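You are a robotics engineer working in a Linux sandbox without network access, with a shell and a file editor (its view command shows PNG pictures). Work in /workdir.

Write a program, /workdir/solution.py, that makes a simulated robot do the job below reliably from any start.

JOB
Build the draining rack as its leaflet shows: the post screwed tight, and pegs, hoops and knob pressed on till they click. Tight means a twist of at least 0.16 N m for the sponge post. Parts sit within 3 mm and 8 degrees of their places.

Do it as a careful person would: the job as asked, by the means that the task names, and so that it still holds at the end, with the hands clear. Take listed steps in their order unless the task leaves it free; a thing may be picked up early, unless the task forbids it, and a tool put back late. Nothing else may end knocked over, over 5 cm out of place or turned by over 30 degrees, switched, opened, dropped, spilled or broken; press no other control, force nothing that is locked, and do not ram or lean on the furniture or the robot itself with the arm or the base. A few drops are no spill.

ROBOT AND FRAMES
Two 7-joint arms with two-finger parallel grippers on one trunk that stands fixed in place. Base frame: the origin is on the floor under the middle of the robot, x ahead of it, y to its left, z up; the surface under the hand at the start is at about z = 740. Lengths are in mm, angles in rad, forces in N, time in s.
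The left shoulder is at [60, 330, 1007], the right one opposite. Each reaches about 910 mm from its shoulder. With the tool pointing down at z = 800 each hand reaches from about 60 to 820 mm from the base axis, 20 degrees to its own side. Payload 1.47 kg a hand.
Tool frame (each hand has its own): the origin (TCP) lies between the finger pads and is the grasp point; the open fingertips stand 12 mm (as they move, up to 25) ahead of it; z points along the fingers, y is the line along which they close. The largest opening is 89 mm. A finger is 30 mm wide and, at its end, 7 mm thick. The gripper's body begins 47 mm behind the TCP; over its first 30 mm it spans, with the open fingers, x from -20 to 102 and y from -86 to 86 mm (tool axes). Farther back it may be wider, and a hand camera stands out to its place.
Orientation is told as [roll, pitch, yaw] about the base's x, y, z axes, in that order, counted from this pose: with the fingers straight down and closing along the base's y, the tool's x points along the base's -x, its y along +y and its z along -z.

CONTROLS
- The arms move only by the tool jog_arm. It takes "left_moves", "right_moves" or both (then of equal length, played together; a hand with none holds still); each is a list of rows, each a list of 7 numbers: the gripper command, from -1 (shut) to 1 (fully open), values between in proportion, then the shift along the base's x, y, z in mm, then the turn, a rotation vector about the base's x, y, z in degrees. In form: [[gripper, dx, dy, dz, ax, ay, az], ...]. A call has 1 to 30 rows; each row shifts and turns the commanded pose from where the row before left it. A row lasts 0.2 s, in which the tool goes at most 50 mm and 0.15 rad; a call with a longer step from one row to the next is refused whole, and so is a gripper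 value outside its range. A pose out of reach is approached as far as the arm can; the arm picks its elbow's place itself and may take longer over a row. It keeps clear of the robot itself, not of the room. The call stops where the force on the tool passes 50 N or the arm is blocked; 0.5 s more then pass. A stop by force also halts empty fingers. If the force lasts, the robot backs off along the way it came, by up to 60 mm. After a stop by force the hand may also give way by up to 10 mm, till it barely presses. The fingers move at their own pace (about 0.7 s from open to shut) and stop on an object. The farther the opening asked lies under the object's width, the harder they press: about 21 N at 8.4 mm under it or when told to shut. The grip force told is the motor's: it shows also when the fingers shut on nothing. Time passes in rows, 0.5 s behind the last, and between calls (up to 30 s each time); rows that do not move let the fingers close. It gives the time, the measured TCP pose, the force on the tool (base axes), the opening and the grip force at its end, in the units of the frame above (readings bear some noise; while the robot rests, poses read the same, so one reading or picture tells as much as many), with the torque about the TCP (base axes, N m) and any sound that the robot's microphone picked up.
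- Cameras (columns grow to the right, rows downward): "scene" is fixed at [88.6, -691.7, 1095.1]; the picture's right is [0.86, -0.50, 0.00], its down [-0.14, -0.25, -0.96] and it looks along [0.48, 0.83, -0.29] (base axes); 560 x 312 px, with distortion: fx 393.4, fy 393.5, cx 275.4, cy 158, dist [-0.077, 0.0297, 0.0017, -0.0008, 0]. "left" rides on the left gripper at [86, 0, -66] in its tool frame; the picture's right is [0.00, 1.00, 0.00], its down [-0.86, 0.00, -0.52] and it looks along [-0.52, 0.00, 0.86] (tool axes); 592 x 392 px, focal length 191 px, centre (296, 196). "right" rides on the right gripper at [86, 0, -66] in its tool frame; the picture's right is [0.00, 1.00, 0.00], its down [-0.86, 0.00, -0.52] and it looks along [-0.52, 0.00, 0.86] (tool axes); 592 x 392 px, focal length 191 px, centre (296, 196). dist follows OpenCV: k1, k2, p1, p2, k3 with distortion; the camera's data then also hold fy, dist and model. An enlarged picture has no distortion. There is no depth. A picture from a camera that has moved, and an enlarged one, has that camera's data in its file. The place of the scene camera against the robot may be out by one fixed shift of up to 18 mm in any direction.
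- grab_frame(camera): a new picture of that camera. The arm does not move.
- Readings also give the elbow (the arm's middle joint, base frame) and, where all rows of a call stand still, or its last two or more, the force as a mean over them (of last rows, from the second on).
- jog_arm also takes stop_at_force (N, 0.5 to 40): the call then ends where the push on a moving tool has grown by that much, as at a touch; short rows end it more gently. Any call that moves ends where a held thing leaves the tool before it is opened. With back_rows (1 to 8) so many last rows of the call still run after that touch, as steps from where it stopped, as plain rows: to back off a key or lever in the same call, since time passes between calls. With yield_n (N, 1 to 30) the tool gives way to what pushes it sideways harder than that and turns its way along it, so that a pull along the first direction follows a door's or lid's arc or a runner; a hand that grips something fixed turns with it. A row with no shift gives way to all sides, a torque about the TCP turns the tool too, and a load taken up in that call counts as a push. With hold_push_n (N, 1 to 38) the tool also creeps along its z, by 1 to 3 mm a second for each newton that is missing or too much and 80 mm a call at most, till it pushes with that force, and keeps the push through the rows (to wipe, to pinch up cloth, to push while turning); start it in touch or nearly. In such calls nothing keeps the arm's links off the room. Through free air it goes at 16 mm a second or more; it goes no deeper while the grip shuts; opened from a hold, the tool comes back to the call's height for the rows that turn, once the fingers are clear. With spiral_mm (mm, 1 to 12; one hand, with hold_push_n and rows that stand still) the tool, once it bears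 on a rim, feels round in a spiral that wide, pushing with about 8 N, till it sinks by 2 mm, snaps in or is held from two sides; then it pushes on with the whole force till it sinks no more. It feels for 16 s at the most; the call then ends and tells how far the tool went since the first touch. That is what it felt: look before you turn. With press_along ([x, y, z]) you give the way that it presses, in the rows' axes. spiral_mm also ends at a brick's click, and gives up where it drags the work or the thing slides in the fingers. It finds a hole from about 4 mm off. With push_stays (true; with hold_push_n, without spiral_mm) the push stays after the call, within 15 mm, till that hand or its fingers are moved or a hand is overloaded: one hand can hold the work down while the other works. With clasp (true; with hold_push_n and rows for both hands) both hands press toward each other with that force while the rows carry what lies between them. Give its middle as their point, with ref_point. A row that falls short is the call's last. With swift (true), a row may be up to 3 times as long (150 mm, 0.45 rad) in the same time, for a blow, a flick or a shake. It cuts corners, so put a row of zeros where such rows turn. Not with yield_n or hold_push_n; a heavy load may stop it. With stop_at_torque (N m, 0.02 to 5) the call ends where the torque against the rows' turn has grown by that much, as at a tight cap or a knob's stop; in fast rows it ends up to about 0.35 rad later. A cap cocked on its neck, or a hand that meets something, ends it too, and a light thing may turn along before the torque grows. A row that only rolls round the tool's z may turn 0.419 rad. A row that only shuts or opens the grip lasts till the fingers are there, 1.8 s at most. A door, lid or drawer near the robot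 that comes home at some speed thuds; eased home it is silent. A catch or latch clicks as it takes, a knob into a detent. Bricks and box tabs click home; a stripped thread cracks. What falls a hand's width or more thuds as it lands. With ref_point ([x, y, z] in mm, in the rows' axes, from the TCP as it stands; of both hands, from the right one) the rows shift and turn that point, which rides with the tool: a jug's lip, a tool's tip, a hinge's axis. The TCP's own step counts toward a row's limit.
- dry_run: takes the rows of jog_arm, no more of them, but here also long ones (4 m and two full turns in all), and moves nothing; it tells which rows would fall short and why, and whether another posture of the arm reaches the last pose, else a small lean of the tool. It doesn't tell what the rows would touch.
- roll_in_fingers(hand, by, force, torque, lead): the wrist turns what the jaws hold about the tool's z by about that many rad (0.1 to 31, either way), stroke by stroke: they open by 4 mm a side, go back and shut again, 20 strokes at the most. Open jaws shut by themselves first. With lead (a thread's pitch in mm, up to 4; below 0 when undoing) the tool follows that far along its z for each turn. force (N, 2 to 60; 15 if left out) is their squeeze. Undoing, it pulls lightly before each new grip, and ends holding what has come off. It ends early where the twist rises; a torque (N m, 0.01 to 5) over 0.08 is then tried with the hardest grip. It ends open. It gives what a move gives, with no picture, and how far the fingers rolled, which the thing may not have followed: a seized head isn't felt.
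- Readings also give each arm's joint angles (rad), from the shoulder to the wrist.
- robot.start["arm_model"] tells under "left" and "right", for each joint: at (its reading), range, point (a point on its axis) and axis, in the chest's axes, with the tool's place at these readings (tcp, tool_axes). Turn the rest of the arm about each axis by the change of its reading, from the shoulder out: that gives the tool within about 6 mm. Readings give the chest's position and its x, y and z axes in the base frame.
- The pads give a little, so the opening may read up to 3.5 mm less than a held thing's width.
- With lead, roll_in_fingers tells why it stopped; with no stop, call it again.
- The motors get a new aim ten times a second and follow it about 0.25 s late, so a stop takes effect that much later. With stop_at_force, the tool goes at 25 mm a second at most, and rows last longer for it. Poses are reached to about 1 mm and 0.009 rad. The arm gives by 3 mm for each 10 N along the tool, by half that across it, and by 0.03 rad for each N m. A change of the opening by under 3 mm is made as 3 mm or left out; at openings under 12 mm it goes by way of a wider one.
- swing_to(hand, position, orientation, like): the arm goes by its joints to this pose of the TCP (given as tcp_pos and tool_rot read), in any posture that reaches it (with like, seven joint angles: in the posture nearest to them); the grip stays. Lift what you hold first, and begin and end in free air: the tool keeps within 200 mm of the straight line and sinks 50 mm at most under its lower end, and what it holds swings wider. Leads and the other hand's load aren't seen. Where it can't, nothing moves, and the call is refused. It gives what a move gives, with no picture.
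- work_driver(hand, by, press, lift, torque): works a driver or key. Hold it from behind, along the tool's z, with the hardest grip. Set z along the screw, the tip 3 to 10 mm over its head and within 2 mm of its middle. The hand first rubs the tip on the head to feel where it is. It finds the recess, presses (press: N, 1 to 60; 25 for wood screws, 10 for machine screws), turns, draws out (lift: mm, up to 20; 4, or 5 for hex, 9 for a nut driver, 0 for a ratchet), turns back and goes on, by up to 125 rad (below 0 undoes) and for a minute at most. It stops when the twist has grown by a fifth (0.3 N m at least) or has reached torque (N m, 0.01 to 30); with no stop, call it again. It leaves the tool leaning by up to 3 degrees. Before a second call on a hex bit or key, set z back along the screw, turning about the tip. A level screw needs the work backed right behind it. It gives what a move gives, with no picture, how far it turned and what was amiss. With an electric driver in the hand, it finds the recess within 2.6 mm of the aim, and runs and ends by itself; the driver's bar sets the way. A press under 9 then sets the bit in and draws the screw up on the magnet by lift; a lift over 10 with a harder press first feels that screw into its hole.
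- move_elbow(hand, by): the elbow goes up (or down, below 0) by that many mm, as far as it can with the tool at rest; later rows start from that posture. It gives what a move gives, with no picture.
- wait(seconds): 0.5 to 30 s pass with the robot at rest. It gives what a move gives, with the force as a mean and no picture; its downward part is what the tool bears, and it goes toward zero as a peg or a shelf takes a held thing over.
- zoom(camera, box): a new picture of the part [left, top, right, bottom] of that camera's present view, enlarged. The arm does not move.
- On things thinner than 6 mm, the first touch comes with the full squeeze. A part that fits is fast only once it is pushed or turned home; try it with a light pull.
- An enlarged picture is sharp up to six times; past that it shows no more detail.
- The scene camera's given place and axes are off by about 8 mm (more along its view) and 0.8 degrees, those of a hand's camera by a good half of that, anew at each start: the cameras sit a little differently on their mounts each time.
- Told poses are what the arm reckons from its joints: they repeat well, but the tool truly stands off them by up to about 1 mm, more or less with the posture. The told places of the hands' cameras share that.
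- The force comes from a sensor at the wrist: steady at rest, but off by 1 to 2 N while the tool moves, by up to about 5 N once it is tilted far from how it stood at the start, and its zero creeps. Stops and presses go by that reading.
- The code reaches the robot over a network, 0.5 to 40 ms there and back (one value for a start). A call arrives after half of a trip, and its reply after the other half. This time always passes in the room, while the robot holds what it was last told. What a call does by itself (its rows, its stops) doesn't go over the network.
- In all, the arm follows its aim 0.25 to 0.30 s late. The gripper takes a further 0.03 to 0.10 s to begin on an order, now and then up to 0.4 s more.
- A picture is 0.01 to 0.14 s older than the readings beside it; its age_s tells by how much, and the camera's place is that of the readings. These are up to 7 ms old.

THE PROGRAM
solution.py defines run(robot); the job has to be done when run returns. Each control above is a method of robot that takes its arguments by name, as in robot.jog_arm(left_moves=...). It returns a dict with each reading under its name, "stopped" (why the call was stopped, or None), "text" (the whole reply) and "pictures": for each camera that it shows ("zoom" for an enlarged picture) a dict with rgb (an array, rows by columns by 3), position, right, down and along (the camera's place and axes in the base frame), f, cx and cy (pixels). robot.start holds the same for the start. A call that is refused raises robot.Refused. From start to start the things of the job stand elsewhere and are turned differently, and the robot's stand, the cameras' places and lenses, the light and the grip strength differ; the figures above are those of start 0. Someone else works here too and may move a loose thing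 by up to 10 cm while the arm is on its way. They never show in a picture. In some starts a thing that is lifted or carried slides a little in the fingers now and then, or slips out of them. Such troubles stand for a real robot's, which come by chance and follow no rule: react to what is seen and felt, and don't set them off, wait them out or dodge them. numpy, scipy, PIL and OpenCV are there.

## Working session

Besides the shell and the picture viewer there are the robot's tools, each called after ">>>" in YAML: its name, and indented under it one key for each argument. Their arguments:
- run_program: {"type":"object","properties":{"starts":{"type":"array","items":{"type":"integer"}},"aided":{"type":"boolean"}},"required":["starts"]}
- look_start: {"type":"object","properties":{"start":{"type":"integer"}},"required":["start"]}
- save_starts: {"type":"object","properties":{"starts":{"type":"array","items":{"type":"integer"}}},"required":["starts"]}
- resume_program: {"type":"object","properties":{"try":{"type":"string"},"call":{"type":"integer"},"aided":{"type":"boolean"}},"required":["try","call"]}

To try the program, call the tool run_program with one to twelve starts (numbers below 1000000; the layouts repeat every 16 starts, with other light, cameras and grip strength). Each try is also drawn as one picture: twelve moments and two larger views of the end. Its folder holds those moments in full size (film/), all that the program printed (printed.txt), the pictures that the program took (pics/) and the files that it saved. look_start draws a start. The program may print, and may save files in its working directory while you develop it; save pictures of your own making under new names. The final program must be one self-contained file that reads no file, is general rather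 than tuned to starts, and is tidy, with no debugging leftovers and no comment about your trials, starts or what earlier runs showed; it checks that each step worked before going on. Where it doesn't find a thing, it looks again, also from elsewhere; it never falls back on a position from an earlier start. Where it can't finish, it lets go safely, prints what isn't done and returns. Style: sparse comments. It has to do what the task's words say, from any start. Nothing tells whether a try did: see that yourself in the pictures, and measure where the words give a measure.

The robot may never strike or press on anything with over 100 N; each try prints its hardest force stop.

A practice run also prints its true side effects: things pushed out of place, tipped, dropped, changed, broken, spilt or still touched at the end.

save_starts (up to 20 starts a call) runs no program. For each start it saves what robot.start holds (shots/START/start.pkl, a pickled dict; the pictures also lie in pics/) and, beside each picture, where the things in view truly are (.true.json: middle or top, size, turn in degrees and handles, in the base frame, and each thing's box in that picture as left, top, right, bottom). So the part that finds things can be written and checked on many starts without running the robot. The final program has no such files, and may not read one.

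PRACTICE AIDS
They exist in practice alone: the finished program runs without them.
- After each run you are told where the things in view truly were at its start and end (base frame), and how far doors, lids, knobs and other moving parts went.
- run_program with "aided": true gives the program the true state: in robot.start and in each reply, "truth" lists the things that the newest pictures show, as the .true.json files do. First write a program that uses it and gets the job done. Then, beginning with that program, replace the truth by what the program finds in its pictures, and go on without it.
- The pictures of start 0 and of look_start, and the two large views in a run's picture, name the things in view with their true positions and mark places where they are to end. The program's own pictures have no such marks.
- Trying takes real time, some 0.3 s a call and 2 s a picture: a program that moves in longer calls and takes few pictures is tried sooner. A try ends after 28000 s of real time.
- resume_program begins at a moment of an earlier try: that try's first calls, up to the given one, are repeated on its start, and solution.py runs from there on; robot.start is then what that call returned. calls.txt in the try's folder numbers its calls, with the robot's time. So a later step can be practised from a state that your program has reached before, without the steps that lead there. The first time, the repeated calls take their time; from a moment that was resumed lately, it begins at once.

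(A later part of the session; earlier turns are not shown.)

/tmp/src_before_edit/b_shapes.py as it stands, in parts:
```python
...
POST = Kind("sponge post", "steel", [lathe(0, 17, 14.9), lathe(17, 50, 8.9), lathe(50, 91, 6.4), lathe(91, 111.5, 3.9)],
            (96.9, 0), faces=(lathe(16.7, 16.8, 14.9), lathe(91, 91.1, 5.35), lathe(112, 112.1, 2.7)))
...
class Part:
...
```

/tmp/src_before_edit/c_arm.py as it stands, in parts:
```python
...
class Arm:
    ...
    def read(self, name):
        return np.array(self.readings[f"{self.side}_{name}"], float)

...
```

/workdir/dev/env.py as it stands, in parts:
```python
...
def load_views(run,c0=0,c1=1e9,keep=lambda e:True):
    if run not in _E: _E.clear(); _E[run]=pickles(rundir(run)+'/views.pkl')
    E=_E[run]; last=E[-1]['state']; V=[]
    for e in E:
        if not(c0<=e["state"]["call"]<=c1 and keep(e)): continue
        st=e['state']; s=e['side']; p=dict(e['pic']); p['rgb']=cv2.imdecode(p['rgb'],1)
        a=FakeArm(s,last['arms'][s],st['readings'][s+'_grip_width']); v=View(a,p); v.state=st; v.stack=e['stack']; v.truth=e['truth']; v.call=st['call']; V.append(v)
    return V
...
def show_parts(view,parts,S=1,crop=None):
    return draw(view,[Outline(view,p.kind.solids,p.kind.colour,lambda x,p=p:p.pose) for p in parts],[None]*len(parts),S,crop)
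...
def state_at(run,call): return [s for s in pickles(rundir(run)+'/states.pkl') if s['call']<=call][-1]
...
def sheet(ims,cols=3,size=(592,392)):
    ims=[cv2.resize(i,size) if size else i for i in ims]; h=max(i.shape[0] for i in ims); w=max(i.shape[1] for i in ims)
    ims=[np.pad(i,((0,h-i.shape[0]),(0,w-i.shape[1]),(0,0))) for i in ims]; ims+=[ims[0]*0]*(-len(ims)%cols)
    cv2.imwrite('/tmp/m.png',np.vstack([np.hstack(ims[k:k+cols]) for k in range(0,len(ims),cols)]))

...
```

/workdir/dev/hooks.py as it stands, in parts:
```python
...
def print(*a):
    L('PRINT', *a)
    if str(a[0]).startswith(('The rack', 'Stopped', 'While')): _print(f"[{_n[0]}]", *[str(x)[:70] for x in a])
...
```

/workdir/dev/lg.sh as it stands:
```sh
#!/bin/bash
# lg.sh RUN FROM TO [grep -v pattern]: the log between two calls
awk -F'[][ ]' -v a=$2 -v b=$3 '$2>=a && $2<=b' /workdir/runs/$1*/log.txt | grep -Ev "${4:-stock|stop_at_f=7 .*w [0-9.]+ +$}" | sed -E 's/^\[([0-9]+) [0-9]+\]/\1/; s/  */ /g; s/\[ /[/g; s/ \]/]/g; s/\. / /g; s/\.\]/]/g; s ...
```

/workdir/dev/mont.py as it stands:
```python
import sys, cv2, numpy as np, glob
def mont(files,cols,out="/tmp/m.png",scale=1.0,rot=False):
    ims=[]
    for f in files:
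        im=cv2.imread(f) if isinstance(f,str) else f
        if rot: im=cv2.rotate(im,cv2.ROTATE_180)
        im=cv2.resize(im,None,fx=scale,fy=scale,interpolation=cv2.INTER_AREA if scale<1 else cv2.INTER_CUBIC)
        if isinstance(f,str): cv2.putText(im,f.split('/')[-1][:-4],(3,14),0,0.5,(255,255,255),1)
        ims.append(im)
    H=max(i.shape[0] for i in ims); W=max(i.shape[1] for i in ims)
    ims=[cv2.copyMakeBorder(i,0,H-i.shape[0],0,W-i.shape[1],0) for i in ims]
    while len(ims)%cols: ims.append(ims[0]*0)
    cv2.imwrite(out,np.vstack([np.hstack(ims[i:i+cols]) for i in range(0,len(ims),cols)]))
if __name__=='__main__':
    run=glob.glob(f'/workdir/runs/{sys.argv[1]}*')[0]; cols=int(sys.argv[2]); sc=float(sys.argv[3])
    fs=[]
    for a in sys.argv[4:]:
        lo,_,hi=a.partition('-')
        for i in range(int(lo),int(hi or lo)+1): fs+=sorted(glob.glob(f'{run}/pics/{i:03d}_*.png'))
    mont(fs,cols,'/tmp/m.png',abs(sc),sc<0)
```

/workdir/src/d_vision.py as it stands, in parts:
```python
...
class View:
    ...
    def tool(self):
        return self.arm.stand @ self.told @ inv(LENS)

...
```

>>> run_program:
  starts: [64,65,66,67,68,69,70,71]

```text
start 64: the program ran to its end; ended at 751 s after 813 calls; force stops 0; side effects: none; picture: runs/032_start64/film.png
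truly, at the start (base frame, mm): draining rack base middle [637.0, 6.0, 752.0], turned -92.0 degrees; peg tip middle [421.0, 197.0, 750.0], turned 54.0 degrees; peg tip middle [519.0, 69.0, 750.0], turned -105.0 degrees; peg tip middle [498.0, 203.0, 750.0], turned -26.0 degrees; peg tip middle [523.0, 363.0, 750.0], turned -176.0 degrees; cutlery beaker middle [660.0, -231.0, 780.0], turned -94.0 degrees; cutlery divider middle [514.0, -248.0, 788.0], turned -19.0 degrees; sponge dish middle [572.0, -330.0, 747.0], turned 80.0 degrees; brush hanger middle [501.0, -29.0, 747.0], turned -171.0 degrees; plate hoop middle [552.0, 277.0, 779.0], turned -119.0 degrees; plate hoop middle [675.0, 321.0, 779.0], turned -112.0 degrees; plate hoop middle [674.0, 258.0, 779.0], turned -106.0 degrees; plate hoop middle [632.0, 200.0, 779.0], turned -84.0 degrees; cup peg middle [833.0, 269.0, 750.0], turned 43.0 degrees; cup peg middle [427.0, 68.0, 750.0], turned -108.0 degrees; cup peg middle [412.0, 286.0, 750.0], turned -177.0 degrees
truly, at the end (base frame, mm): draining rack base middle [637.0, 5.0, 752.0], turned -92.0 degrees; peg tip middle [698.0, 119.0, 833.0], turned 80.0 degrees; peg tip middle [695.0, 27.0, 833.0], turned -1.0 degrees; peg tip middle [697.0, 73.0, 833.0], turned -87.0 degrees; peg tip middle [693.0, -20.0, 833.0], turned 150.0 degrees; cutlery beaker middle [596.0, -89.0, 792.0], turned -82.0 degrees; cutlery divider middle [595.0, -89.0, 804.0], turned -2.0 degrees; sponge dish middle [683.0, -93.0, 810.0], turned 32.0 degrees; brush hanger middle [683.0, -92.0, 851.0], turned 149.0 degrees; plate hoop middle [616.0, 122.0, 791.0], turned -92.0 degrees; plate hoop middle [612.0, 20.0, 791.0], turned -92.0 degrees; plate hoop middle [613.0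, 54.0, 791.0], turned -92.0 degrees; plate hoop middle [614.0, 88.0, 791.0], turned -92.0 degrees; cup peg middle [693.0, -19.0, 793.0], turned -122.0 degrees; cup peg middle [698.0, 119.0, 793.0], turned -156.0 degrees; cup peg middle [696.0, 73.0, 793.0], turned -163.0 degrees
[811] The rack is built.
wall 1714 sim 751

start 65: the program ran to its end; ended at 987 s after 1002 calls; force stops 0; side effects: none; picture: runs/032_start65/film.png
truly, at the start (base frame, mm): draining rack base middle [637.0, -20.0, 752.0], turned -91.0 degrees; peg tip middle [451.0, 313.0, 750.0], turned -16.0 degrees; peg tip middle [410.0, 347.0, 750.0], turned 73.0 degrees; peg tip middle [512.0, 212.0, 750.0], turned -100.0 degrees; peg tip middle [561.0, 153.0, 750.0], turned -41.0 degrees; cutlery beaker middle [505.0, -222.0, 780.0], turned 59.0 degrees; cutlery divider middle [734.0, -273.0, 788.0], turned 74.0 degrees; sponge dish middle [406.0, -268.0, 747.0], turned 86.0 degrees; brush hanger middle [440.0, 36.0, 747.0], turned 83.0 degrees; plate hoop middle [587.0, 361.0, 779.0], turned -104.0 degrees; plate hoop middle [662.0, 282.0, 779.0], turned -84.0 degrees; plate hoop middle [643.0, 232.0, 779.0], turned -91.0 degrees; plate hoop middle [674.0, 162.0, 779.0], turned -104.0 degrees; cup peg middle [768.0, 284.0, 750.0], turned -68.0 degrees; cup peg middle [463.0, 196.0, 750.0], turned -139.0 degrees; cup peg middle [381.0, 250.0, 750.0], turned -141.0 degrees
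truly, at the end (base frame, mm): draining rack base middle [638.0, -20.0, 752.0], turned -91.0 degrees; peg tip middle [694.0, -43.0, 833.0], turned 148.0 degrees; peg tip middle [696.0, 95.0, 833.0], turned -116.0 degrees; cutlery beaker middle [599.0, -115.0, 792.0], turned 59.0 degrees; cutlery divider middle [599.0, -115.0, 804.0], turned 90.0 degrees; sponge dish middle [686.0, -117.0, 810.0], turned 10.0 degrees; brush hanger middle [686.0, -116.0, 851.0], turned 89.0 degrees; plate hoop middle [612.0, -6.0, 791.0], turned -91.0 degrees; plate hoop middle [613.0, 62.0, 791.0], turned -91.0 degrees; plate hoop middle [614.0, 96.0, 791.0], turned -91.0 degrees; plate hoop middle [612.0, 28.0, 791.0], turned -91.0 degrees; cup peg middle [694.0, 3.0, 793.0], turned -119.0 degrees; cup peg middle [696.0, 95.0, 793.0], turned -155.0 degrees; cup peg middle [695.0, 49.0, 793.0], turned -179.0 degrees; cup peg middle [693.0, -43.0, 793.0], turned -20.0 degrees; sponge post middle [686.0, -117.0, 809.0], turned -180.0 degrees
[1000] The rack is built.
wall 1990 sim 987

start 66: the program ran to its end; ended at 963 s after 1006 calls; force stops 0; side effects: none; picture: runs/032_start66/film.png
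truly, at the start (base frame, mm): draining rack base middle [687.0, -112.0, 752.0], turned -87.0 degrees; peg tip middle [548.0, 149.0, 750.0], turned -41.0 degrees; peg tip middle [645.0, 131.0, 750.0], turned 73.0 degrees; peg tip middle [484.0, 94.0, 750.0], turned 40.0 degrees; peg tip middle [591.0, 191.0, 750.0], turned 1.0 degrees; cutlery beaker middle [686.0, -332.0, 780.0], turned -86.0 degrees; cutlery divider middle [819.0, -404.0, 788.0], turned 55.0 degrees; sponge dish middle [560.0, -329.0, 747.0], turned 162.0 degrees; brush hanger middle [473.0, -316.0, 747.0], turned 72.0 degrees; plate hoop middle [785.0, 256.0, 779.0], turned -78.0 degrees; plate hoop middle [689.0, 191.0, 779.0], turned -82.0 degrees; plate hoop middle [735.0, 131.0, 779.0], turned -80.0 degrees; plate hoop middle [647.0, 64.0, 779.0], turned -84.0 degrees; cup peg middle [449.0, 264.0, 750.0], turned 178.0 degrees; cup peg middle [526.0, 5.0, 750.0], turned 176.0 degrees; cup peg middle [534.0, -141.0, 750.0], turned -100.0 degrees
truly, at the end (base frame, mm): draining rack base middle [679.0, -115.0, 752.0], turned -90.0 degrees; peg tip middle [735.0, -46.0, 833.0], turned -40.0 degrees; peg tip middle [735.0, -137.0, 833.0], turned 87.0 degrees; peg tip middle [736.0, 1.0, 833.0], turned 40.0 degrees; peg tip middle [735.0, -91.0, 833.0], turned -14.0 degrees; cutlery beaker middle [686.0, -332.0, 780.0], turned -86.0 degrees; cutlery divider middle [819.0, -404.0, 788.0], turned 55.0 degrees; sponge dish middle [560.0, -329.0, 747.0], turned 162.0 degrees; brush hanger middle [473.0, -316.0, 747.0], turned 72.0 degrees; plate hoop middle [653.0, -100.0, 791.0], turned -90.0 degrees; plate hoop middle [653.0, -32.0, 791.0], turned -90.0 degrees; plate hoop middle [653.0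, -66.0, 791.0], turned -90.0 degrees; plate hoop middle [654.0, 2.0, 791.0], turned -90.0 degrees; cup peg middle [735.0, -45.0, 793.0], turned -154.0 degrees; cup peg middle [736.0, 1.0, 793.0], turned -138.0 degrees; cup peg middle [735.0, -137.0, 793.0], turned -139.0 degrees
[1004] Stopped: the sponge post could not be fitted. Not done: sponge post, sponge dish, brush hanger, knob, cutlery beaker, cutlery 
wall 1942 sim 963

start 67: the program ran to its end; ended at 495 s after 564 calls; force stops 0; side effects: none; picture: runs/032_start67/film.png
truly, at the start (base frame, mm): draining rack base middle [639.0, -87.0, 752.0], turned -89.0 degrees; peg tip middle [531.0, 336.0, 750.0], turned -18.0 degrees; peg tip middle [466.0, -118.0, 750.0], turned 68.0 degrees; peg tip middle [501.0, 247.0, 750.0], turned 106.0 degrees; peg tip middle [501.0, -270.0, 750.0], turned -9.0 degrees; cutlery beaker middle [424.0, -238.0, 780.0], turned -23.0 degrees; cutlery divider middle [796.0, -395.0, 788.0], turned -55.0 degrees; sponge dish middle [391.0, -366.0, 747.0], turned -144.0 degrees; brush hanger middle [476.0, -50.0, 747.0], turned 45.0 degrees; plate hoop middle [692.0, 247.0, 779.0], turned -92.0 degrees; plate hoop middle [691.0, 194.0, 779.0], turned -86.0 degrees; plate hoop middle [598.0, 136.0, 779.0], turned -103.0 degrees; plate hoop middle [662.0, 83.0, 779.0], turned -92.0 degrees; cup peg middle [426.0, 98.0, 750.0], turned -76.0 degrees; cup peg middle [582.0, 210.0, 750.0], turned -87.0 degrees; cup peg middle [368.0, -16.0, 750.0], turned 99.0 degrees
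truly, at the end (base frame, mm): draining rack base middle [640.0, -87.0, 752.0], turned -89.0 degrees; peg tip middle [698.0, -109.0, 833.0], turned -46.0 degrees; peg tip middle [694.0, 30.0, 833.0], turned 55.0 degrees; peg tip middle [695.0, -16.0, 833.0], turned 109.0 degrees; peg tip middle [697.0, -62.0, 833.0], turned -156.0 degrees; cutlery beaker middle [424.0, -238.0, 780.0], turned -23.0 degrees; cutlery divider middle [796.0, -395.0, 788.0], turned -55.0 degrees; sponge dish middle [391.0, -366.0, 747.0], turned -144.0 degrees; brush hanger middle [476.0, -50.0, 747.0], turned 45.0 degrees; plate hoop middle [613.0, -73.0, 791.0], turned -89.0 degrees; plate hoop middle [612.0, 29.0, 791.0], turned -89.0 degrees; plate hoop middle [612.0, -5.0, 791.0], turned -89.0 degrees; plate hoop middle [613.0, -39.0, 791.0], turned -89.0 degrees; cup peg middle [696.0, -62.0, 793.0], turned -152.0 degrees; cup peg middle [697.0, -109.0, 793.0], turned -153.0 degrees; cup peg middle [694.0, 30.0, 793.0], turned -109.0 degrees
[555] Stopped: the sponge post could not be fitted. Not done: sponge post, sponge dish, brush hanger, knob, cutlery beaker, cutlery 
[558] While letting go: the right hand did not get through (it would fall sh
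[561] While letting go: the right hand did not get through (it would fall sh
[564] While letting go: the right hand did not get through (it would fall sh
wall 1169 sim 495

start 68: the program ran to its end; ended at 754 s after 793 calls; force stops 0; side effects: none; picture: runs/032_start68/film.png
truly, at the start (base frame, mm): draining rack base middle [663.0, 52.0, 752.0], turned -91.0 degrees; peg tip middle [476.0, 333.0, 750.0], turned -84.0 degrees; peg tip middle [490.0, 295.0, 750.0], turned -85.0 degrees; peg tip middle [537.0, 182.0, 750.0], turned -70.0 degrees; peg tip middle [540.0, 126.0, 750.0], turned 163.0 degrees; cutlery beaker middle [587.0, -174.0, 780.0], turned -17.0 degrees; cutlery divider middle [824.0, -227.0, 788.0], turned 155.0 degrees; sponge dish middle [477.0, 35.0, 747.0], turned -127.0 degrees; brush hanger middle [500.0, -116.0, 747.0], turned 91.0 degrees; plate hoop middle [725.0, 369.0, 779.0], turned -94.0 degrees; plate hoop middle [703.0, 327.0, 779.0], turned -91.0 degrees; plate hoop middle [587.0, 229.0, 779.0], turned -84.0 degrees; plate hoop middle [709.0, 262.0, 779.0], turned -89.0 degrees; cup peg middle [565.0, 318.0, 750.0], turned -19.0 degrees; cup peg middle [548.0, 397.0, 750.0], turned 140.0 degrees; cup peg middle [453.0, 164.0, 750.0], turned -98.0 degrees
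truly, at the end (base frame, mm): draining rack base middle [641.0, 35.0, 752.0], turned -96.0 degrees; peg tip middle [699.0, 53.0, 833.0], turned -77.0 degrees; peg tip middle [704.0, 99.0, 833.0], turned -93.0 degrees; peg tip middle [694.0, 8.0, 833.0], turned -164.0 degrees; peg tip middle [708.0, 145.0, 833.0], turned -160.0 degrees; cutlery beaker middle [594.0, -56.0, 792.0], turned -23.0 degrees; cutlery divider middle [593.0, -55.0, 804.0], turned 174.0 degrees; sponge dish middle [681.0, -65.0, 810.0], turned -117.0 degrees; brush hanger middle [682.0, -65.0, 851.0], turned 84.0 degrees; plate hoop middle [627.0, 153.0, 791.0], turned -96.0 degrees; plate hoop middle [623.0, 120.0, 791.0], turned -96.0 degrees; plate hoop middle [616.0, 52.0, 791.0], turned -96.0 degrees; plate hoop middle [620.0, 86.0, 791.0], turned -96.0 degrees; cup peg middle [704.0, 99.0, 793.0], turned -159.0 degrees; cup peg middle [695.0, 8.0, 793.0], turned -152.0 degrees; cup peg middle [708.0, 145.0, 793.0], turned -159.0 degrees
[791] The rack is built.
wall 1675 sim 754

start 69: the program ran to its end; ended at 733 s after 781 calls; force stops 0; side effects: none; picture: runs/032_start69/film.png
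truly, at the start (base frame, mm): draining rack base middle [577.0, -150.0, 752.0], turned -90.0 degrees; peg tip middle [786.0, 126.0, 750.0], turned 107.0 degrees; peg tip middle [564.0, 158.0, 750.0], turned -16.0 degrees; peg tip middle [488.0, -393.0, 750.0], turned -6.0 degrees; peg tip middle [484.0, 50.0, 750.0], turned 179.0 degrees; cutlery beaker middle [748.0, -450.0, 780.0], turned -60.0 degrees; cutlery divider middle [409.0, -407.0, 788.0], turned 89.0 degrees; sponge dish middle [593.0, -383.0, 747.0], turned 60.0 degrees; brush hanger middle [369.0, -269.0, 747.0], turned 82.0 degrees; plate hoop middle [605.0, 203.0, 779.0], turned -88.0 degrees; plate hoop middle [646.0, 144.0, 779.0], turned -75.0 degrees; plate hoop middle [626.0, 87.0, 779.0], turned -78.0 degrees; plate hoop middle [621.0, 21.0, 779.0], turned -92.0 degrees; cup peg middle [389.0, 25.0, 750.0], turned -117.0 degrees; cup peg middle [408.0, 148.0, 750.0], turned -166.0 degrees; cup peg middle [412.0, -182.0, 750.0], turned -174.0 degrees
truly, at the end (base frame, mm): draining rack base middle [577.0, -150.0, 752.0], turned -90.0 degrees; peg tip middle [633.0, -127.0, 833.0], turned 77.0 degrees; peg tip middle [633.0, -172.0, 833.0], turned -46.0 degrees; peg tip middle [634.0, -34.0, 833.0], turned -135.0 degrees; cutlery beaker middle [539.0, -246.0, 792.0], turned -121.0 degrees; cutlery divider middle [540.0, -247.0, 804.0], turned 90.0 degrees; sponge dish middle [628.0, -245.0, 810.0], turned 60.0 degrees; brush hanger middle [628.0, -246.0, 851.0], turned 89.0 degrees; plate hoop middle [551.0, -102.0, 791.0], turned -90.0 degrees; plate hoop middle [551.0, -68.0, 791.0], turned -90.0 degrees; plate hoop middle [551.0, -34.0, 791.0], turned -90.0 degrees; plate hoop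 middle [551.0, -136.0, 791.0], turned -90.0 degrees; cup peg middle [633.0, -34.0, 793.0], turned -139.0 degrees; cup peg middle [633.0, -80.0, 793.0], turned -138.0 degrees; cup peg middle [633.0, -126.0, 793.0], turned -163.0 degrees; cup peg middle [633.0, -172.0, 793.0], turned -176.0 degrees
[778] The rack is built.
wall 1679 sim 733

start 70: the program ran to its end; ended at 941 s after 953 calls; force stops 0; side effects: none; picture: runs/032_start70/film.png
truly, at the start (base frame, mm): draining rack base middle [634.0, -36.0, 752.0], turned -89.0 degrees; peg tip middle [489.0, -112.0, 750.0], turned -97.0 degrees; peg tip middle [413.0, -70.0, 750.0], turned 79.0 degrees; peg tip middle [470.0, 245.0, 750.0], turned -149.0 degrees; peg tip middle [389.0, 162.0, 750.0], turned -105.0 degrees; cutlery beaker middle [636.0, -311.0, 780.0], turned -178.0 degrees; cutlery divider middle [418.0, -274.0, 788.0], turned 167.0 degrees; sponge dish middle [767.0, -302.0, 747.0], turned 26.0 degrees; brush hanger middle [497.0, -30.0, 747.0], turned 14.0 degrees; plate hoop middle [764.0, 252.0, 779.0], turned -108.0 degrees; plate hoop middle [625.0, 261.0, 779.0], turned -120.0 degrees; plate hoop middle [666.0, 184.0, 779.0], turned -86.0 degrees; plate hoop middle [640.0, 143.0, 779.0], turned -84.0 degrees; cup peg middle [517.0, 347.0, 750.0], turned 66.0 degrees; cup peg middle [474.0, 167.0, 750.0], turned -139.0 degrees; cup peg middle [469.0, 60.0, 750.0], turned 150.0 degrees
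truly, at the end (base frame, mm): draining rack base middle [634.0, -36.0, 752.0], turned -89.0 degrees; peg tip middle [687.0, 82.0, 832.0], turned -35.0 degrees; peg tip middle [689.0, 35.0, 833.0], turned 111.0 degrees; cutlery beaker middle [599.0, -133.0, 792.0], turned 169.0 degrees; cutlery divider middle [599.0, -133.0, 804.0], turned -178.0 degrees; sponge dish middle [687.0, -131.0, 810.0], turned 50.0 degrees; brush hanger middle [687.0, -131.0, 851.0], turned 32.0 degrees; plate hoop middle [607.0, 12.0, 791.0], turned -88.0 degrees; plate hoop middle [606.0, 45.0, 791.0], turned -89.0 degrees; plate hoop middle [608.0, -22.0, 791.0], turned 92.0 degrees; plate hoop middle [605.0, 79.0, 791.0], turned -88.0 degrees; cup peg middle [691.0, -56.0, 793.0], turned -64.0 degrees; cup peg middle [689.0, 35.0, 793.0], turned -152.0 degrees; cup peg middle [687.0, 82.0, 793.0], turned -131.0 degrees; cup peg middle [690.0, -11.0, 793.0], turned -152.0 degrees; sponge post middle [687.0, -131.0, 809.0], turned -59.0 degrees
[951] The rack is built.
wall 1955 sim 941

start 71: the program ran to its end; ended at 750 s after 814 calls; force stops 0; side effects: none; picture: runs/032_start71/film.png
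truly, at the start (base frame, mm): draining rack base middle [727.0, -100.0, 752.0], turned -90.0 degrees; peg tip middle [477.0, 59.0, 750.0], turned -177.0 degrees; peg tip middle [538.0, -144.0, 750.0], turned 0.0 degrees; peg tip middle [499.0, -238.0, 750.0], turned 108.0 degrees; peg tip middle [662.0, 88.0, 750.0], turned 152.0 degrees; cutlery beaker middle [709.0, -405.0, 780.0], turned 32.0 degrees; cutlery divider middle [805.0, -390.0, 788.0], turned 133.0 degrees; sponge dish middle [581.0, -276.0, 747.0], turned -56.0 degrees; brush hanger middle [497.0, 6.0, 747.0], turned 7.0 degrees; plate hoop middle [723.0, 244.0, 779.0], turned -56.0 degrees; plate hoop middle [763.0, 182.0, 779.0], turned -89.0 degrees; plate hoop middle [716.0, 133.0, 779.0], turned -90.0 degrees; plate hoop middle [758.0, 75.0, 779.0], turned -97.0 degrees; cup peg middle [538.0, 85.0, 750.0], turned 165.0 degrees; cup peg middle [609.0, 168.0, 750.0], turned -22.0 degrees; cup peg middle [514.0, 313.0, 750.0], turned -169.0 degrees
truly, at the end (base frame, mm): draining rack base middle [697.0, -109.0, 752.0], turned -101.0 degrees; peg tip middle [748.0, -141.0, 833.0], turned 158.0 degrees; peg tip middle [774.0, -6.0, 833.0], turned -25.0 degrees; peg tip middle [757.0, -96.0, 833.0], turned 8.0 degrees; peg tip middle [765.0, -51.0, 832.0], turned 141.0 degrees; cutlery beaker middle [642.0, -196.0, 792.0], turned 37.0 degrees; cutlery divider middle [642.0, -196.0, 804.0], turned 169.0 degrees; sponge dish middle [728.0, -212.0, 810.0], turned 8.0 degrees; brush hanger middle [728.0, -213.0, 851.0], turned 19.0 degrees; plate hoop middle [681.0, -56.0, 791.0], turned -101.0 degrees; plate hoop middle [687.0, -23.0, 791.0], turned -101.0 degrees; plate hoop middle [694.0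, 10.0, 791.0], turned -101.0 degrees; plate hoop middle [674.0, -90.0, 791.0], turned -101.0 degrees; cup peg middle [765.0, -51.0, 793.0], turned -165.0 degrees; cup peg middle [748.0, -141.0, 793.0], turned -134.0 degrees; cup peg middle [774.0, -5.0, 793.0], turned -172.0 degrees
[812] The rack is built.
wall 1714 sim 750
```

```bash
cd /workdir; python3 dev/sm.py 032; grep -n "STEP 12" runs/032_start66/log.txt runs/032_start67/log.txt
```

```text
032_start64 survey | 0@19 l65+. | 1@58 r45- E* !nothru@66 r65+. NOCLICK T2.9 press | 2@133 l45-... | 3@191 l55-s> l45-. | 4@249 l15+. | 5@279 l15+. | 6@309 l15+. | 7@339 l30+.. | 8@379 l0+. | 9@414 l0+. | 10@450 l0+. | 11@486 l0+. | 12@523 l45-> r0+. tighten | 13@634 r15-. | 14@679 r15+. | 15@709 r15+. | 16@749 r0+. | 17@780 r0+. !PRINT_The_rack_is_built.
032_start65 survey | 0@19 l65+. | 1@58 r65+. T2.0 | 2@99 l125+> r65+ !slip F(549,104,14;-1) l90-> r45-. | 3@212 r55+> l65+. | 4@271 l15+. | 5@305 l15+. | 6@335 l15+. | 7@369 l15+ !slip F(496,204,9;0) r60+. | 8@435 l0+. | 9@476 l0+. | 10@514 l0+. | 11@553 l45+> l0+. | 12@607 l45-> r0+ !slip survey F(447,156,56;10) r0+. tighten | 13@807 r30+. | 14@854 r15+. | 15@892 r15+. | 16@935 r0+. | 17@969 r15+. !PRINT_The_rack_is_built.
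032_start66 survey | 0@19 l65+. | 1@59 l65+. | 2@99 l45-. | 3@139 r65+. | 4@180 r30+. | 5@213 r30+. | 6@247 r15+. | 7@282 r45+. | 8@312 r15+. | 9@349 l15+. | 10@389 l15+. | 11@426 l30+. | 12@463 draw r65+> !noshut@494 survey E !nothru@568 survey E !nothru@641 survey E !nothru@704 survey E !nothru@786 survey E !nothru@867 survey E !nothru@932 survey E !nothru@1004 !STOP@1004
032_start67 survey | 0@19 r65+. | 1@58 r65+. | 2@100 l65+. T3.0 | 3@143 l110+> l65+. T2.1 | 4@201 l15+. | 5@232 l15+. | 6@267 r15+.. | 7@312 l30-. | 8@345 l0+. | 9@381 l0+. | 10@417 l0+. | 11@454 l45+> l15+. | 12@511 r65+> E !nothru@534 E !nothru@537 E !nothru@540 E !nothru@543 E !nothru@546 E !nothru@549 E !nothru@552 E !nothru@555 !STOP@555 E !nothru@558 E !nothru@561 E !nothru@564
032_start68 survey | 0@19 r65+. | 1@60 l65+. T2.4 | 2@102 l65+. | 3@144 l75+ l110+> l65+ l45-. | 4@211 l15+. | 5@245 l15+. | 6@276 l15+. | 7@307 l15+. | 8@341 l0+. | 9@376 l0+. | 10@414 l0+. | 11@450 l0+. | 12@486 draw r65+> r0+. tighten | 13@627 r15+. | 14@658 r15+. | 15@688 r15+. | 16@730 r0+. | 17@760 r30+. !PRINT_The_rack_is_built.
032_start69 survey | 0@19 l65+. | 1@57 l65+. T1.6 | 2@96 l65+. | 3@139 r135+> r65+. | 4@199 r0+. | 5@231 r0+. | 6@265 l30-. | 7@302 l45+. | 8@332 l0+. | 9@369 l0+. | 10@404 l0+. | 11@442 l0+. | 12@480 r65+> r0+. tighten | 13@584 r15+. | 14@629 r30+. | 15@658 r0+. | 16@697 r15+... | 17@745 r15+ r15+. !PRINT_The_rack_is_built.
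032_start70 survey | 0@19 l45-. | 1@58 l65+. | 2@97 l65+. T1.8 | 3@137 l110-> l65+ !slip F(490,16,14;-1) l45-. | 4@227 l15+. | 5@257 l15+. | 6@287 l15+ !slip F(601,10,21;2)/ l60-. | 7@348 r15+. | 8@381 l0+ !slip F(690,210,10;2)/ l90+> l0+. | 9@468 l0+. | 10@504 l30+. | 11@543 l60+> l0+. | 12@597 l65+s> survey F(377,-165,16;-1) l65+> r0+. tighten | 13@764 r15-. | 14@810 r0+. | 15@849 r15+. | 16@891 r0+. | 17@920 r0+. !PRINT_The_rack_is_built.
032_start71 survey | 0@19 l65+. | 1@59 l65+. | 2@99 l45-. | 3@140 l110+> r65+. T1.6 | 4@199 r30+. | 5@234 r30+. | 6@268 r30+. | 7@303 r30+.. | 8@342 l15+. | 9@386 l15+. | 10@423 l30+. | 11@460 l30+. | 12@498 draw r45-s> r0+. tighten | 13@631 r15+. | 14@678 r15+ r15+. | 15@711 r15+. | 16@752 r0+. | 17@781 r30+. !PRINT_The_rack_is_built.
runs/032_start66/log.txt:196:[463 418] STEP 12 sponge post
runs/032_start67/log.txt:214:[511 453] STEP 12 sponge post
```

```bash
cd /workdir && W=260 dev/lg.sh 032_start66 463 645 sight_rack | cut -c1-330; echo ======; W=300 dev/lg.sh 032_start67 505 540
```

```text
463 TILT q 0.91 [0 -0 0] [0 -0.1]
463 sits q 0.92 n 240 [0 -0.1 0.1]
463 STEP 12 sponge post
465 draw
469 r 2 f5 [652.9 -209.8 784.1] F [0.4 0.1 0] w 0.0 
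470 r 13 f2 [653 -209.5 776.7] F [0.1 0 0.2] w 0.0 row 10: TOUCH 
472 r 12 f18 [625.4 -214.4 781.3] F [5.9 2.4 1.6] w 0.0 
473 find_rack
484 base [676.4 -117.1 740.4] -90.6
484 MOVE sponge post [429.7 -170.4 756.1] right lean 65+ skew 0 cost 6.1 [506 -118 740]
487 sight_part q 0.55 n 237 [-0.4 0.3 0.2]
493 grip 0 29.2 28.1 [428.9 -174.5 771.3] [0.6 0.1 0]
494 grip 32 31.6 0.1 [428.9 -174.5 771.3] [0.4 0.2 -0.4]
494 PRINT sponge post: the fingers did not shut on the sponge post
496 search
505 candidates [('1.10', [426.0, -164.0, 756.0], [-6.0, 8.0, -1.0], 0), ('1.10', [426.0, -164.0, 756.0], [-6.0, 8.0, -1.0], 0), ('1.04', [425.0, -166.0, 747.0], [-5.0, 9.0, -0.0], 1), ('1.02', [447.0, -194.0, 788.0], [-2.0, 1.0, 10.0], 1)]
514 candidates [('1.42', [426.0, -164.0, 756.0], [-5.0, 8.0, -1.0], 0), ('1.42', [426.0, -164.0, 756.0], [-5.0, 8.0, -1.0], 0), ('1.11', [432.0, -164.0, 748.0], [-6.0, 8.0, -0.0], 1), ('1.05', [433.0, -165.0, 756.0], [-6.0, 8.0, -1.0], 0)]
523 candidates [('1.31', [426.0, -164.0, 756.0], [-5.0, 8.0, -1.0], 0), ('1.07', [429.0, -165.0, 765.0], [-5.0, 8.0, -2.0], 1), ('1.01', [432.0, -165.0, 756.0], [-6.0, 8.0, -1.0], 0), ('0.99', [432.0, -166.0, 748.0], [-6.0, 8.0, -0.0], 1)]
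523 survey
544 candidates [('0.94', [429.0, -170.0, 756.0], [-5.0, 8.0, -1.0], 0), ('0.94', [429.0, -170.0, 756.0], [-5.0, 8.0, -1.0], 0), ('0.64', [790.0, -208.0, 768.0], [1.0, -10.0, -1.0], 1), ('0.62', [796.0, 55.0, 772.0], [-0.0, 9.0, -3.0], 1)]
553 candidates [('1.18', [429.0, -169.0, 756.0], [-5.0, 8.0, -1.0], 0), ('1.15', [429.0, -169.0, 756.0], [-5.0, 8.0, -1.0], 0), ('1.06', [433.0, -166.0, 750.0], [-6.0, 8.0, -0.0], 1), ('1.00', [434.0, -166.0, 756.0], [-6.0, 8.0, -1.0], 0)]
562 candidates [('0.83', [796.0, -194.0, 768.0], [0.0, -10.0, -1.0], 0), ('0.81', [791.0, -199.0, 769.0], [0.0, 10.0, -0.0], 1), ('0.80', [788.0, -205.0, 774.0], [1.0, -10.0, -2.0], 1), ('0.78', [798.0, -192.0, 776.0], [0.0, -10.0, -2.0], 1)]
566 DRY 4 t: row 2, 3, 4 (row 2: joint 1 at its end (1 is at the shoulder); short by 12.0 mm and 0.0 rad; another posture of the arm reaches the last pose)
567 ELBOW [287 -308.9 1197.9] [3.1 -0.8 -2.3 1.4 -1 1 1]
568 DRY 4 t: row 2, 3, 4 (row 2: joint 1 at its end (1 is at the shoulder); short by 12.0 mm and 0.0 rad; another posture of the arm reaches the last pose)
568 PRINT sponge post: the right hand did not get through (it would fall short)
568 search
577 candidates [('1.12', [426.0, -164.0, 756.0], [-5.0, 8.0, -1.0], 0), ('1.05', [430.0, -170.0, 756.0], [-5.0, 8.0, -1.0], 0), ('1.04', [446.0, -195.0, 789.0], [-2.0, 2.0, 10.0], 1), ('0.84', [446.0, -195.0, 796.0], [0.0, 0.0, 10.0], 0)]
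586 candidates [('1.42', [426.0, -164.0, 756.0], [-5.0, 8.0, -1.0], 0), ('1.42', [426.0, -164.0, 756.0], [-5.0, 8.0, -1.0], 0), ('1.14', [431.0, -163.0, 756.0], [-5.0, 8.0, -1.0], 0), ('1.14', [431.0, -162.0, 750.0], [-5.0, 8.0, -1.0], 1)]
595 candidates [('1.35', [426.0, -164.0, 756.0], [-5.0, 8.0, -1.0], 0), ('1.20', [428.0, -167.0, 756.0], [-6.0, 8.0, -1.0], 0), ('1.03', [429.0, -166.0, 764.0], [-5.0, 8.0, -3.0], 1), ('1.02', [430.0, -166.0, 756.0], [-6.0, 8.0, -1.0], 0)]
595 survey
617 SWING [-0.2 -0.6 -0.4 2.4 -0.2 1.3 -0.5]
617 candidates [('0.96', [429.0, -169.0, 756.0], [-5.0, 8.0, -1.0], 0), ('0.96', [429.0, -169.0, 756.0], [-6.0, 8.0, -1.0], 0), ('0.72', [797.0, -79.0, 768.0], [-0.0, -10.0, -1.0], 0), ('0.71', [797.0, -80.0, 772.0], [-0.0, -10.0, -2.0], 1)]
626 candidates [('1.37', [426.0, -164.0, 756.0], [-5.0, 8.0, -1.0], 0), ('1.23', [427.0, -163.0, 756.0], [-6.0, 8.0, -1.0], 0), ('1.18', [429.0, -168.0, 756.0], [-5.0, 8.0, -1.0], 0), ('1.06', [428.0, -164.0, 764.0], [-6.0, 8.0, -2.0], 1)]
635 candidates [('0.95', [801.0, -45.0, 788.0], [-0.0, -10.0, -2.0], 1), ('0.91', [797.0, -76.0, 777.0], [-0.0, -10.0, -3.0], 1), ('0.90', [795.0, -69.0, 813.0], [-2.0, -5.0, 8.0], 1), ('0.89', [801.0, -75.0, 768.0], [-0.0, -10.0, -1.0], 0)]
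639 DRY 4 t: row 3, 4 (row 3: joint 1 at its end (1 is at the shoulder); short by 34.0 mm and 0.0 rad; another posture of the arm reaches the last pose)
640 ELBOW [281.8 -311.1 1205] [3.1 -0.7 -2.3 1.4 -0.9 0.9 1]
641 DRY 4 t: row 3, 4 (row 3: joint 1 at its end (1 is at the shoulder); short by 34.0 mm and 0.0 rad; another posture of the arm reaches the last pose)
641 PRINT sponge post: the right hand did not get through (it would fall short)
641 search
======
505 grip 20 20.1 0.2 [602.4 -72.6 840.9] [0 0.1 0.2]
511 sight_rack q 0.87 n 1668 [-0.3 -0.1 0.5 0]
511 TILT q 0.93 [0 -0 0.1] [0.3 -0.4]
511 sits q 0.92 n 218 [0.1 -0.2 0.1]
511 STEP 12 sponge post
511 MOVE sponge post [505.1 -346.8 756.1] right lean 65+ skew 0 cost 7.0 [418 -130 740]
514 SWING [-0.3 -0.6 -0.3 2.5 -0.2 1.3 -0.5]
517 sight_part q 0.85 n 235 [-1 -3.6 -3.6]
523 grip 0 17.7 28.0 [512.8 -350.9 771.7] [-0.2 0.1 0.2]
523 put_down
527 sight_load q 0.64/0.64 [1.3 0.1 -0.1] [-0.2 -0.6 -0]
529 r 11 f3 [407.7 -112.1 785.3] F [-0.2 -0.2 0.6] w 17.7 row 7: TOUCH 
530 grip 32 32.1 0.1 [407.7 -112.1 785.3] [-0.2 -0.1 0.2]
532 DRY 4 t: row 1, 2, 3, 4 (row 1: the arm would meet the robot's body; short by 22.0 mm and 0.0 rad; another posture of the arm reaches the last pose)
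533 ELBOW [334 -300 894.9] [3.1 -2 -1.5 2.1 -2.4 2.9 2.6]
534 DRY 4 t: row 1, 2, 3, 4 (row 1: joint 1, 2 at its end (1 is at the shoulder); short by 9.0 mm and 0.0 rad; another posture of the arm reaches the last pose)
534 PRINT sponge post: the right hand did not get through (it would fall short)
535 DRY 4 t: row 1, 2, 3, 4 (row 1: joint 1, 2 at its end (1 is at the shoulder); short by 9.0 mm and 0.0 rad; another posture of the arm reaches the last pose)
536 ELBOW [334 -300 894.9] [3.1 -2 -1.5 2.1 -2.4 2.9 2.6]
537 DRY 4 t: row 1, 2, 3, 4 (row 1: joint 1, 2 at its end (1 is at the shoulder); short by 9.0 mm and 0.0 rad; another posture of the arm reaches the last pose)
537 PRINT sponge post: the right hand did not get through (it would fall short)
538 DRY 4 t: row 1, 2, 3, 4 (row 1: joint 1, 2 at its end (1 is at the shoulder); short by 9.0 mm and 0.0 rad; another posture of the arm reaches the last pose)
539 ELBOW [334 -300 894.9] [3.1 -2 -1.5 2.1 -2.4 2.9 2.6]
540 DRY 4 t: row 1, 2, 3, 4 (row 1: joint 1, 2 at its end (1 is at the shoulder); short by 9.0 mm and 0.0 rad; another posture of the arm reaches the last pose)
540 PRINT sponge post: the right hand did not get through (it would fall short)
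```

```bash
cd /workdir && cat dev/mkres.py; sed -n 508,536p runs/032_start67/calls.txt | cut -c1-200; python3 - <<'P'
exec(open('/workdir/dev/env.py').read())
for run,a,b in (('032_start67',510,540),('032_start66',484,566)):
    for v in load_views(run,a,b):
        r=v.state['readings']
        if v.arm.side=='right': print(v.call,np.array(r['right_joint angles']),r['right_elbow'],r['right_tcp_pos'],v.tool[:3,2],v.stack[:2])
P
```

```text
"""mkres.py RUN CALL [last step]: writes dev/res.py, which goes on from the state saved at that call"""
import sys,glob,pickle,base64,zlib
run=glob.glob(f'/workdir/runs/{sys.argv[1]}*')[0]; S=[]
with open(run+'/states.pkl','rb') as f:
    while True:
        try: S.append(pickle.load(f))
        except EOFError: break
s=[s for s in S if s['call']<=int(sys.argv[2])][-1]; last=int(sys.argv[3]) if len(sys.argv)>3 else 17
print(run.split('/')[-1],'call',s['call'],'step',s['step'])
open('/workdir/dev/res.py','w').write(f'''
def dev_run(robot):
    import base64, zlib
    S = _pk.loads(zlib.decompress(base64.b64decode({base64.b64encode(zlib.compress(pickle.dumps(s)))!r})))
    class R:
        Refused = robot.Refused
        def __getattr__(s, n): return getattr(robot, n)
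    r = R(); r.start = dict(robot.start); K = {{k.name: k for k in KIT}}
    r.start['pictures'] = {{side: dict(rgb=np.zeros((392, 592, 3)), f=S['model'][side][5]) for side in ('left', 'right')}}
    j = Job(r); _n[0] = S['call']
    for a in j.arms:
        a.zero, a.limits, a.pivots, a.axes, a.tool, _ = S['model'][a.side]; a.__dict__.update(S['arms'][a.side])
        if S['busy'] == a.side: j.busy = a
    j.base, j.leaflet, j.area, j.bounds, j.clutter = S['base'], Part(LEAFLET, S['leaflet']), S['area'], S['bounds'], cv2.imdecode(S['clutter'], 0)
    j.loose = [Part(K[n], p, a) for (n, p), a in zip(S['loose'], S['astray'])]
    j.fitted, j.fast = [STEPS[i] for i in S['fitted']], [STEPS[i] for i in S['fast']]
    j.lost = S['lost'] and Part(K[S['lost'][0]], S['lost'][1])
    try:
        for seat in STEPS[S['step']:{last}+1]: j.do(seat)
    except Trouble as t: print('Stopped', t)
    j.let_go()
''')
508 451.9 s jog_arm
509 451.9 s dry_run
510 452.9 s jog_arm
511 452.9 s zoom
512 455.2 s dry_run
513 458.9 s jog_arm
514 460.8 s swing_to
515 460.8 s dry_run
516 466.6 s jog_arm
517 466.6 s zoom
518 466.6 s dry_run
519 468.3 s jog_arm
520 468.4 s dry_run
521 469.8 s jog_arm
522 470.9 s jog_arm
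523 471.9 s jog_arm
524 472.1 s dry_run
525 478.6 s jog_arm
526 480.5 s jog_arm
527 480.5 s zoom
528 482.2 s jog_arm
529 484.2 s jog_arm
530 485.1 s jog_arm
531 486.0 s jog_arm
532 486.0 s dry_run
533 486.9 s move_elbow
534 486.9 s dry_run
535 486.9 s dry_run
536 487.7 s move_elbow
517 [ 1.34 -1.63 -1.45  2.69 -1.92  1.32 -2.25] [42.9, -627.0, 995.1] [486.3, -349.2, 854.6] [ 0.53  0.01 -0.85] ['sight_part', 'pick']
527 [ 3.06 -1.72 -1.59  2.06 -2.    2.74  2.82] [353.0, -302.0, 962.0] [407.9, -112.7, 799.0] [ 0.45 -0.79 -0.42] ['put_down', 'carry']
484 [ 2.14 -0.38 -1.61  2.19 -0.94  0.73  1.12] [164.1, -395.3, 1277.9] [549.9, -117.3, 939.1] [ 0.43 -0.   -0.91] ['views_over', 'find_rack']
487 [ 2.39 -0.51 -1.57  2.37 -1.11  1.31 -0.66] [201.0, -390.0, 1262.0] [416.5, -153.1, 854.2] [ 0.29 -0.45 -0.85] ['sight_part', 'pick']
499 [ 1.25 -0.97 -0.87  2.73 -1.13  1.02  1.11] [29.0, -554.0, 1201.1] [411.1, -240.9, 941.2] [ 0.42  0.   -0.91] ['views_over', 'search']
502 [ 1.65 -0.55 -0.9   2.53 -1.    0.89  1.39] [110.1, -451.0, 1273.9] [409.5, -100.1, 939.2] [ 0.42 -0.   -0.91] ['views_over', 'search']
505 [ 1.41 -1.05 -0.58  2.87 -0.97  1.18  1.41] [51.0, -564.1, 1190.9] [310.1, -169.7, 939.4] [ 0.42 -0.   -0.91] ['views_over', 'search']
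508 [ 1.32 -1.01 -0.89  2.73 -1.17  1.08  1.15] [41.8, -564.0, 1190.2] [407.1, -234.5, 939.7] [ 0.42 -0.   -0.91] ['views_over', 'search']
511 [ 1.73 -0.58 -0.94  2.52 -1.04  0.94  1.44] [123.0, -456.1, 1269.2] [405.7, -93.2, 939.4] [ 0.42 -0.   -0.91] ['views_over', 'search']
514 [ 1.47 -1.07 -0.6   2.87 -1.    1.21  1.46] [66.0, -569.0, 1185.0] [306.8, -165.1, 938.6] [ 0.43  0.01 -0.9 ] ['views_over', 'search']
517 [ 1.33 -1.1  -0.99  2.69 -1.25  1.14  1.08] [44.9, -580.9, 1166.0] [428.1, -264.2, 939.8] [ 0.42  0.   -0.91] ['views_over', 'search']
520 [ 1.77 -0.73 -1.04  2.51 -1.15  1.04  1.4 ] [140.0, -494.0, 1243.1] [427.4, -124.4, 940.9] [ 0.42 -0.   -0.91] ['views_over', 'search']
523 [ 1.43 -1.18 -0.69  2.88 -1.08  1.26  1.37] [57.1, -586.8, 1157.0] [328.2, -194.9, 938.1] [ 0.43  0.   -0.9 ] ['views_over', 'search']
528 [ 1.37 -1.43 -1.06  2.23 -1.27  1.64  0.54] [48.0, -620.2, 1074.2] [481.4, -469.9, 984.7] [ 0.26 -0.   -0.97] ['survey', 'search']
531 [ 1.76 -1.39 -1.26  1.83 -1.51  1.43  0.5 ] [163.0, -601.0, 1076.9] [650.1, -471.8, 983.9] [ 0.42 -0.   -0.91] ['survey', 'search']
534 [ 2.01 -1.29 -1.28  1.9  -1.53  1.44  0.83] [225.0, -559.0, 1101.1] [651.1, -300.4, 984.2] [ 0.42  0.01 -0.91] ['survey', 'search']
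537 [ 2.49 -1.18 -1.4   1.71 -1.55  1.48  1.11] [304.0, -450.0, 1127.0] [651.3, -109.5, 984.4] [ 0.43 -0.   -0.9 ] ['survey', 'search']
540 [ 2.28 -1.18 -1.16  2.12 -1.28  1.63  1.34] [266.9, -498.9, 1138.0] [480.7, -109.3, 984.7] [ 0.26 -0.   -0.97] ['survey', 'search']
543 [ 1.75 -1.43 -1.01  2.31 -1.3   1.72  0.99] [155.9, -603.0, 1075.9] [479.6, -299.8, 984.5] [ 0.26  0.   -0.97] ['survey', 'search']
547 [ 1.68 -1.49 -1.    2.69 -1.42  1.61  1.25] [135.1, -613.0, 1060.0] [409.6, -239.2, 939.0] [ 0.41 -0.   -0.91] ['views_over', 'search']
550 [ 2.16 -1.2  -1.11  2.48 -1.43  1.54  1.6 ] [246.8, -524.0, 1133.9] [410.3, -102.2, 940.0] [ 0.42  0.   -0.91] ['views_over', 'search']
553 [ 1.88 -1.41 -0.8   2.83 -1.24  1.66  1.62] [182.9, -588.0, 1089.8] [310.5, -169.4, 939.8] [ 0.43  0.   -0.9 ] ['views_over', 'search']
556 [ 2.17 -1.42 -1.35  1.79 -1.7   1.46  0.84] [265.0, -537.9, 1064.1] [691.2, -278.7, 938.6] [ 0.42 -0.   -0.91] ['views_over', 'search']
559 [ 2.51 -1.36 -1.4   1.65 -1.72  1.5   1.04] [320.0, -457.1, 1078.2] [691.8, -137.8, 939.5] [ 0.42 -0.   -0.91] ['views_over', 'search']
562 [ 2.27 -1.39 -1.35  1.83 -1.7   1.48  0.99] [283.1, -516.1, 1070.9] [670.2, -208.7, 940.0] [ 0.42  0.01 -0.91] ['views_over', 'search']
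565 [ 2.86 -1.33 -1.46  1.4  -1.75  1.52  1.12] [346.9, -359.1, 1081.9] [689.9, -14.6, 939.8] [ 0.42  0.   -0.91] ['views_over', 'search']
```

```bash
cd /workdir && python3 - <<'P'
exec(open('/workdir/dev/env.py').read())
V=load_views('032_start66',484,515); ims=[]
st=V[0].state; post=[Part(POST,p) for n,p in st['loose'] if 'post' in n][0]
print(post.pose)
for v in V:
    if v.f>200 and v.call>484: ims.append(show_parts(v,[post],1))
print([v.call for v in V])
sheet(ims,2)
P
```

```text
[[   0.07   -0.84   -0.54  455.13]
 [  -0.1    -0.54    0.83 -213.84]
 [  -0.99    0.     -0.12  757.3 ]
 [   0.      0.      0.      1.  ]]
[484, 487, 499, 502, 505, 508, 511, 514]
```

View /tmp/m.png

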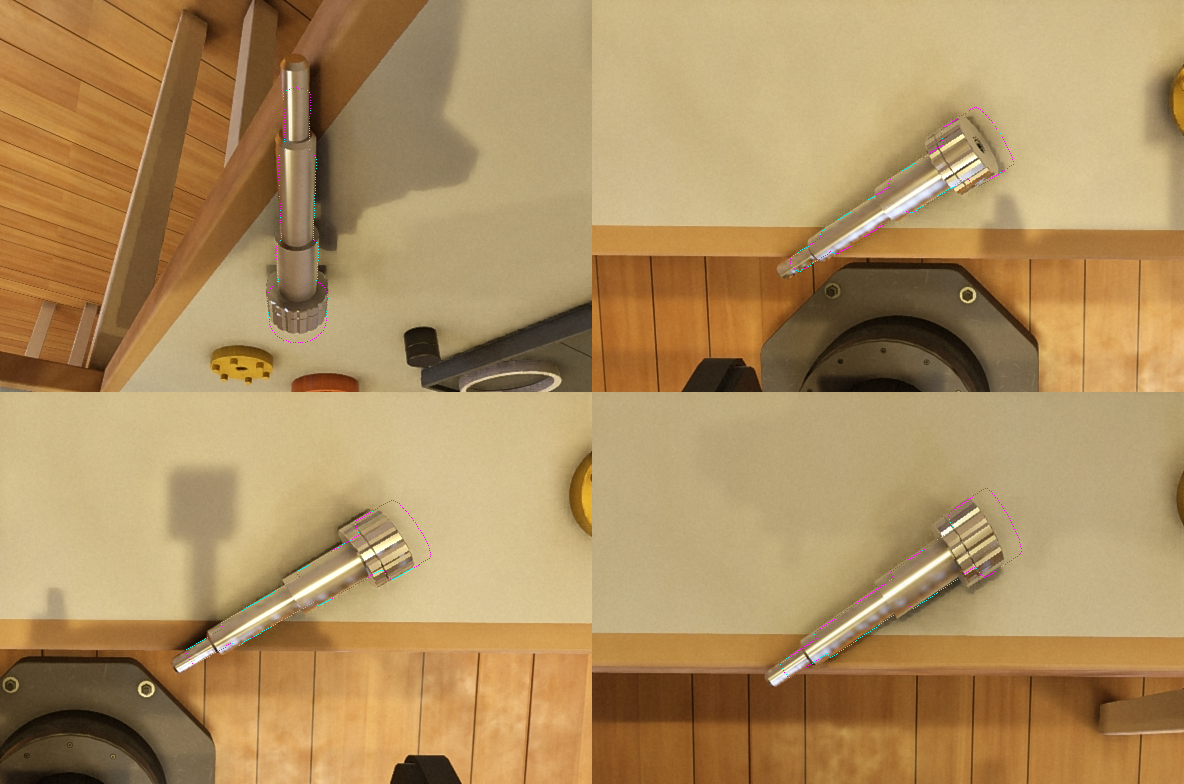

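```bash
cd /workdir && sed -n 520,548p runs/032_start66/calls.txt | tr '\n' ';'; echo; for d in runs/03[02]*; do echo $d $(grep -c swing_to $d/calls.txt) $(grep -c SWING $d/log.txt) $(grep -c ELBOW $d/log.txt); done; grep -h "DRY" runs/03*/log.txt runs/029*/log.txt | sed 's/.*(row [0-9]*: //; s/short by.*rad//' | sort | uniq -c | sort -rn | head; python3 - <<'P'
exec(open('/workdir/dev/env.py').read())
s=state_at('032_start66',600); print({k:v['home'] for k,v in s['arms'].items()}); print(s['model']['right'][1].T)
P
```

```text
520 476.9 s zoom;521 477.0 s dry_run;522 478.1 s jog_arm;523 478.1 s zoom;524 480.6 s dry_run;525 482.8 s jog_arm;526 486.1 s jog_arm;527 486.1 s grab_frame;528 486.1 s grab_frame;529 488.3 s jog_arm;530 488.3 s grab_frame;531 488.4 s grab_frame;532 490.7 s jog_arm;533 490.7 s grab_frame;534 490.7 s grab_frame;535 493.1 s jog_arm;536 493.1 s grab_frame;537 493.1 s grab_frame;538 495.3 s jog_arm;539 495.3 s grab_frame;540 495.3 s grab_frame;541 496.9 s jog_arm;542 496.9 s grab_frame;543 496.9 s grab_frame;544 498.9 s jog_arm;545 508.0 s dry_run;546 509.9 s jog_arm;547 510.0 s zoom;548 510.0 s dry_run;
runs/030_start55 2 2 0
runs/030_start58 5 5 0
runs/030_start59 2 2 0
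runs/030_start63 4 4 0
runs/032_start64 0 0 2
runs/032_start65 4 4 0
runs/032_start66 5 5 7
runs/032_start67 3 3 11
runs/032_start68 2 2 0
runs/032_start69 2 2 0
runs/032_start70 3 3 0
runs/032_start71 1 1 0
     23 joint 1 at its end (1 is at the shoulder); ; another posture of the arm reaches the last pose)
     21 joint 1, 2 at its end (1 is at the shoulder); ; another posture of the arm reaches the last pose)
      9 joint 7 at its end (1 is at the shoulder); ; another posture of the arm reaches the last pose)
      1 the arm would meet the robot's body; ; another posture of the arm reaches the last pose)
      1 [66 67]    DRY 18 e other arm;  about the base axes)
      1 [64 66]    DRY 18 e other arm;  about the base axes)
      1 [63 66]    DRY 18 ther arm;  about the base axes)
      1 [61 65]    DRY 18 ther arm;  about the base axes)
      1 [112 120]    DRY 18 ther arm;  about the base axes)
      1 [110 119]    DRY 18 ther arm;  about the base axes)
{'left': array([-0.21, -0.6 , -0.36,  2.45, -0.21,  1.27, -0.45]), 'right': array([ 0.75, -1.18, -0.89,  2.37, -0.81,  1.7 ,  0.17])}
[[-3.05 -2.02 -3.05 -0.05 -3.05 -1.66 -3.05]
 [ 3.05  2.06  3.05  3.16  3.05  3.11  3.05]]
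```

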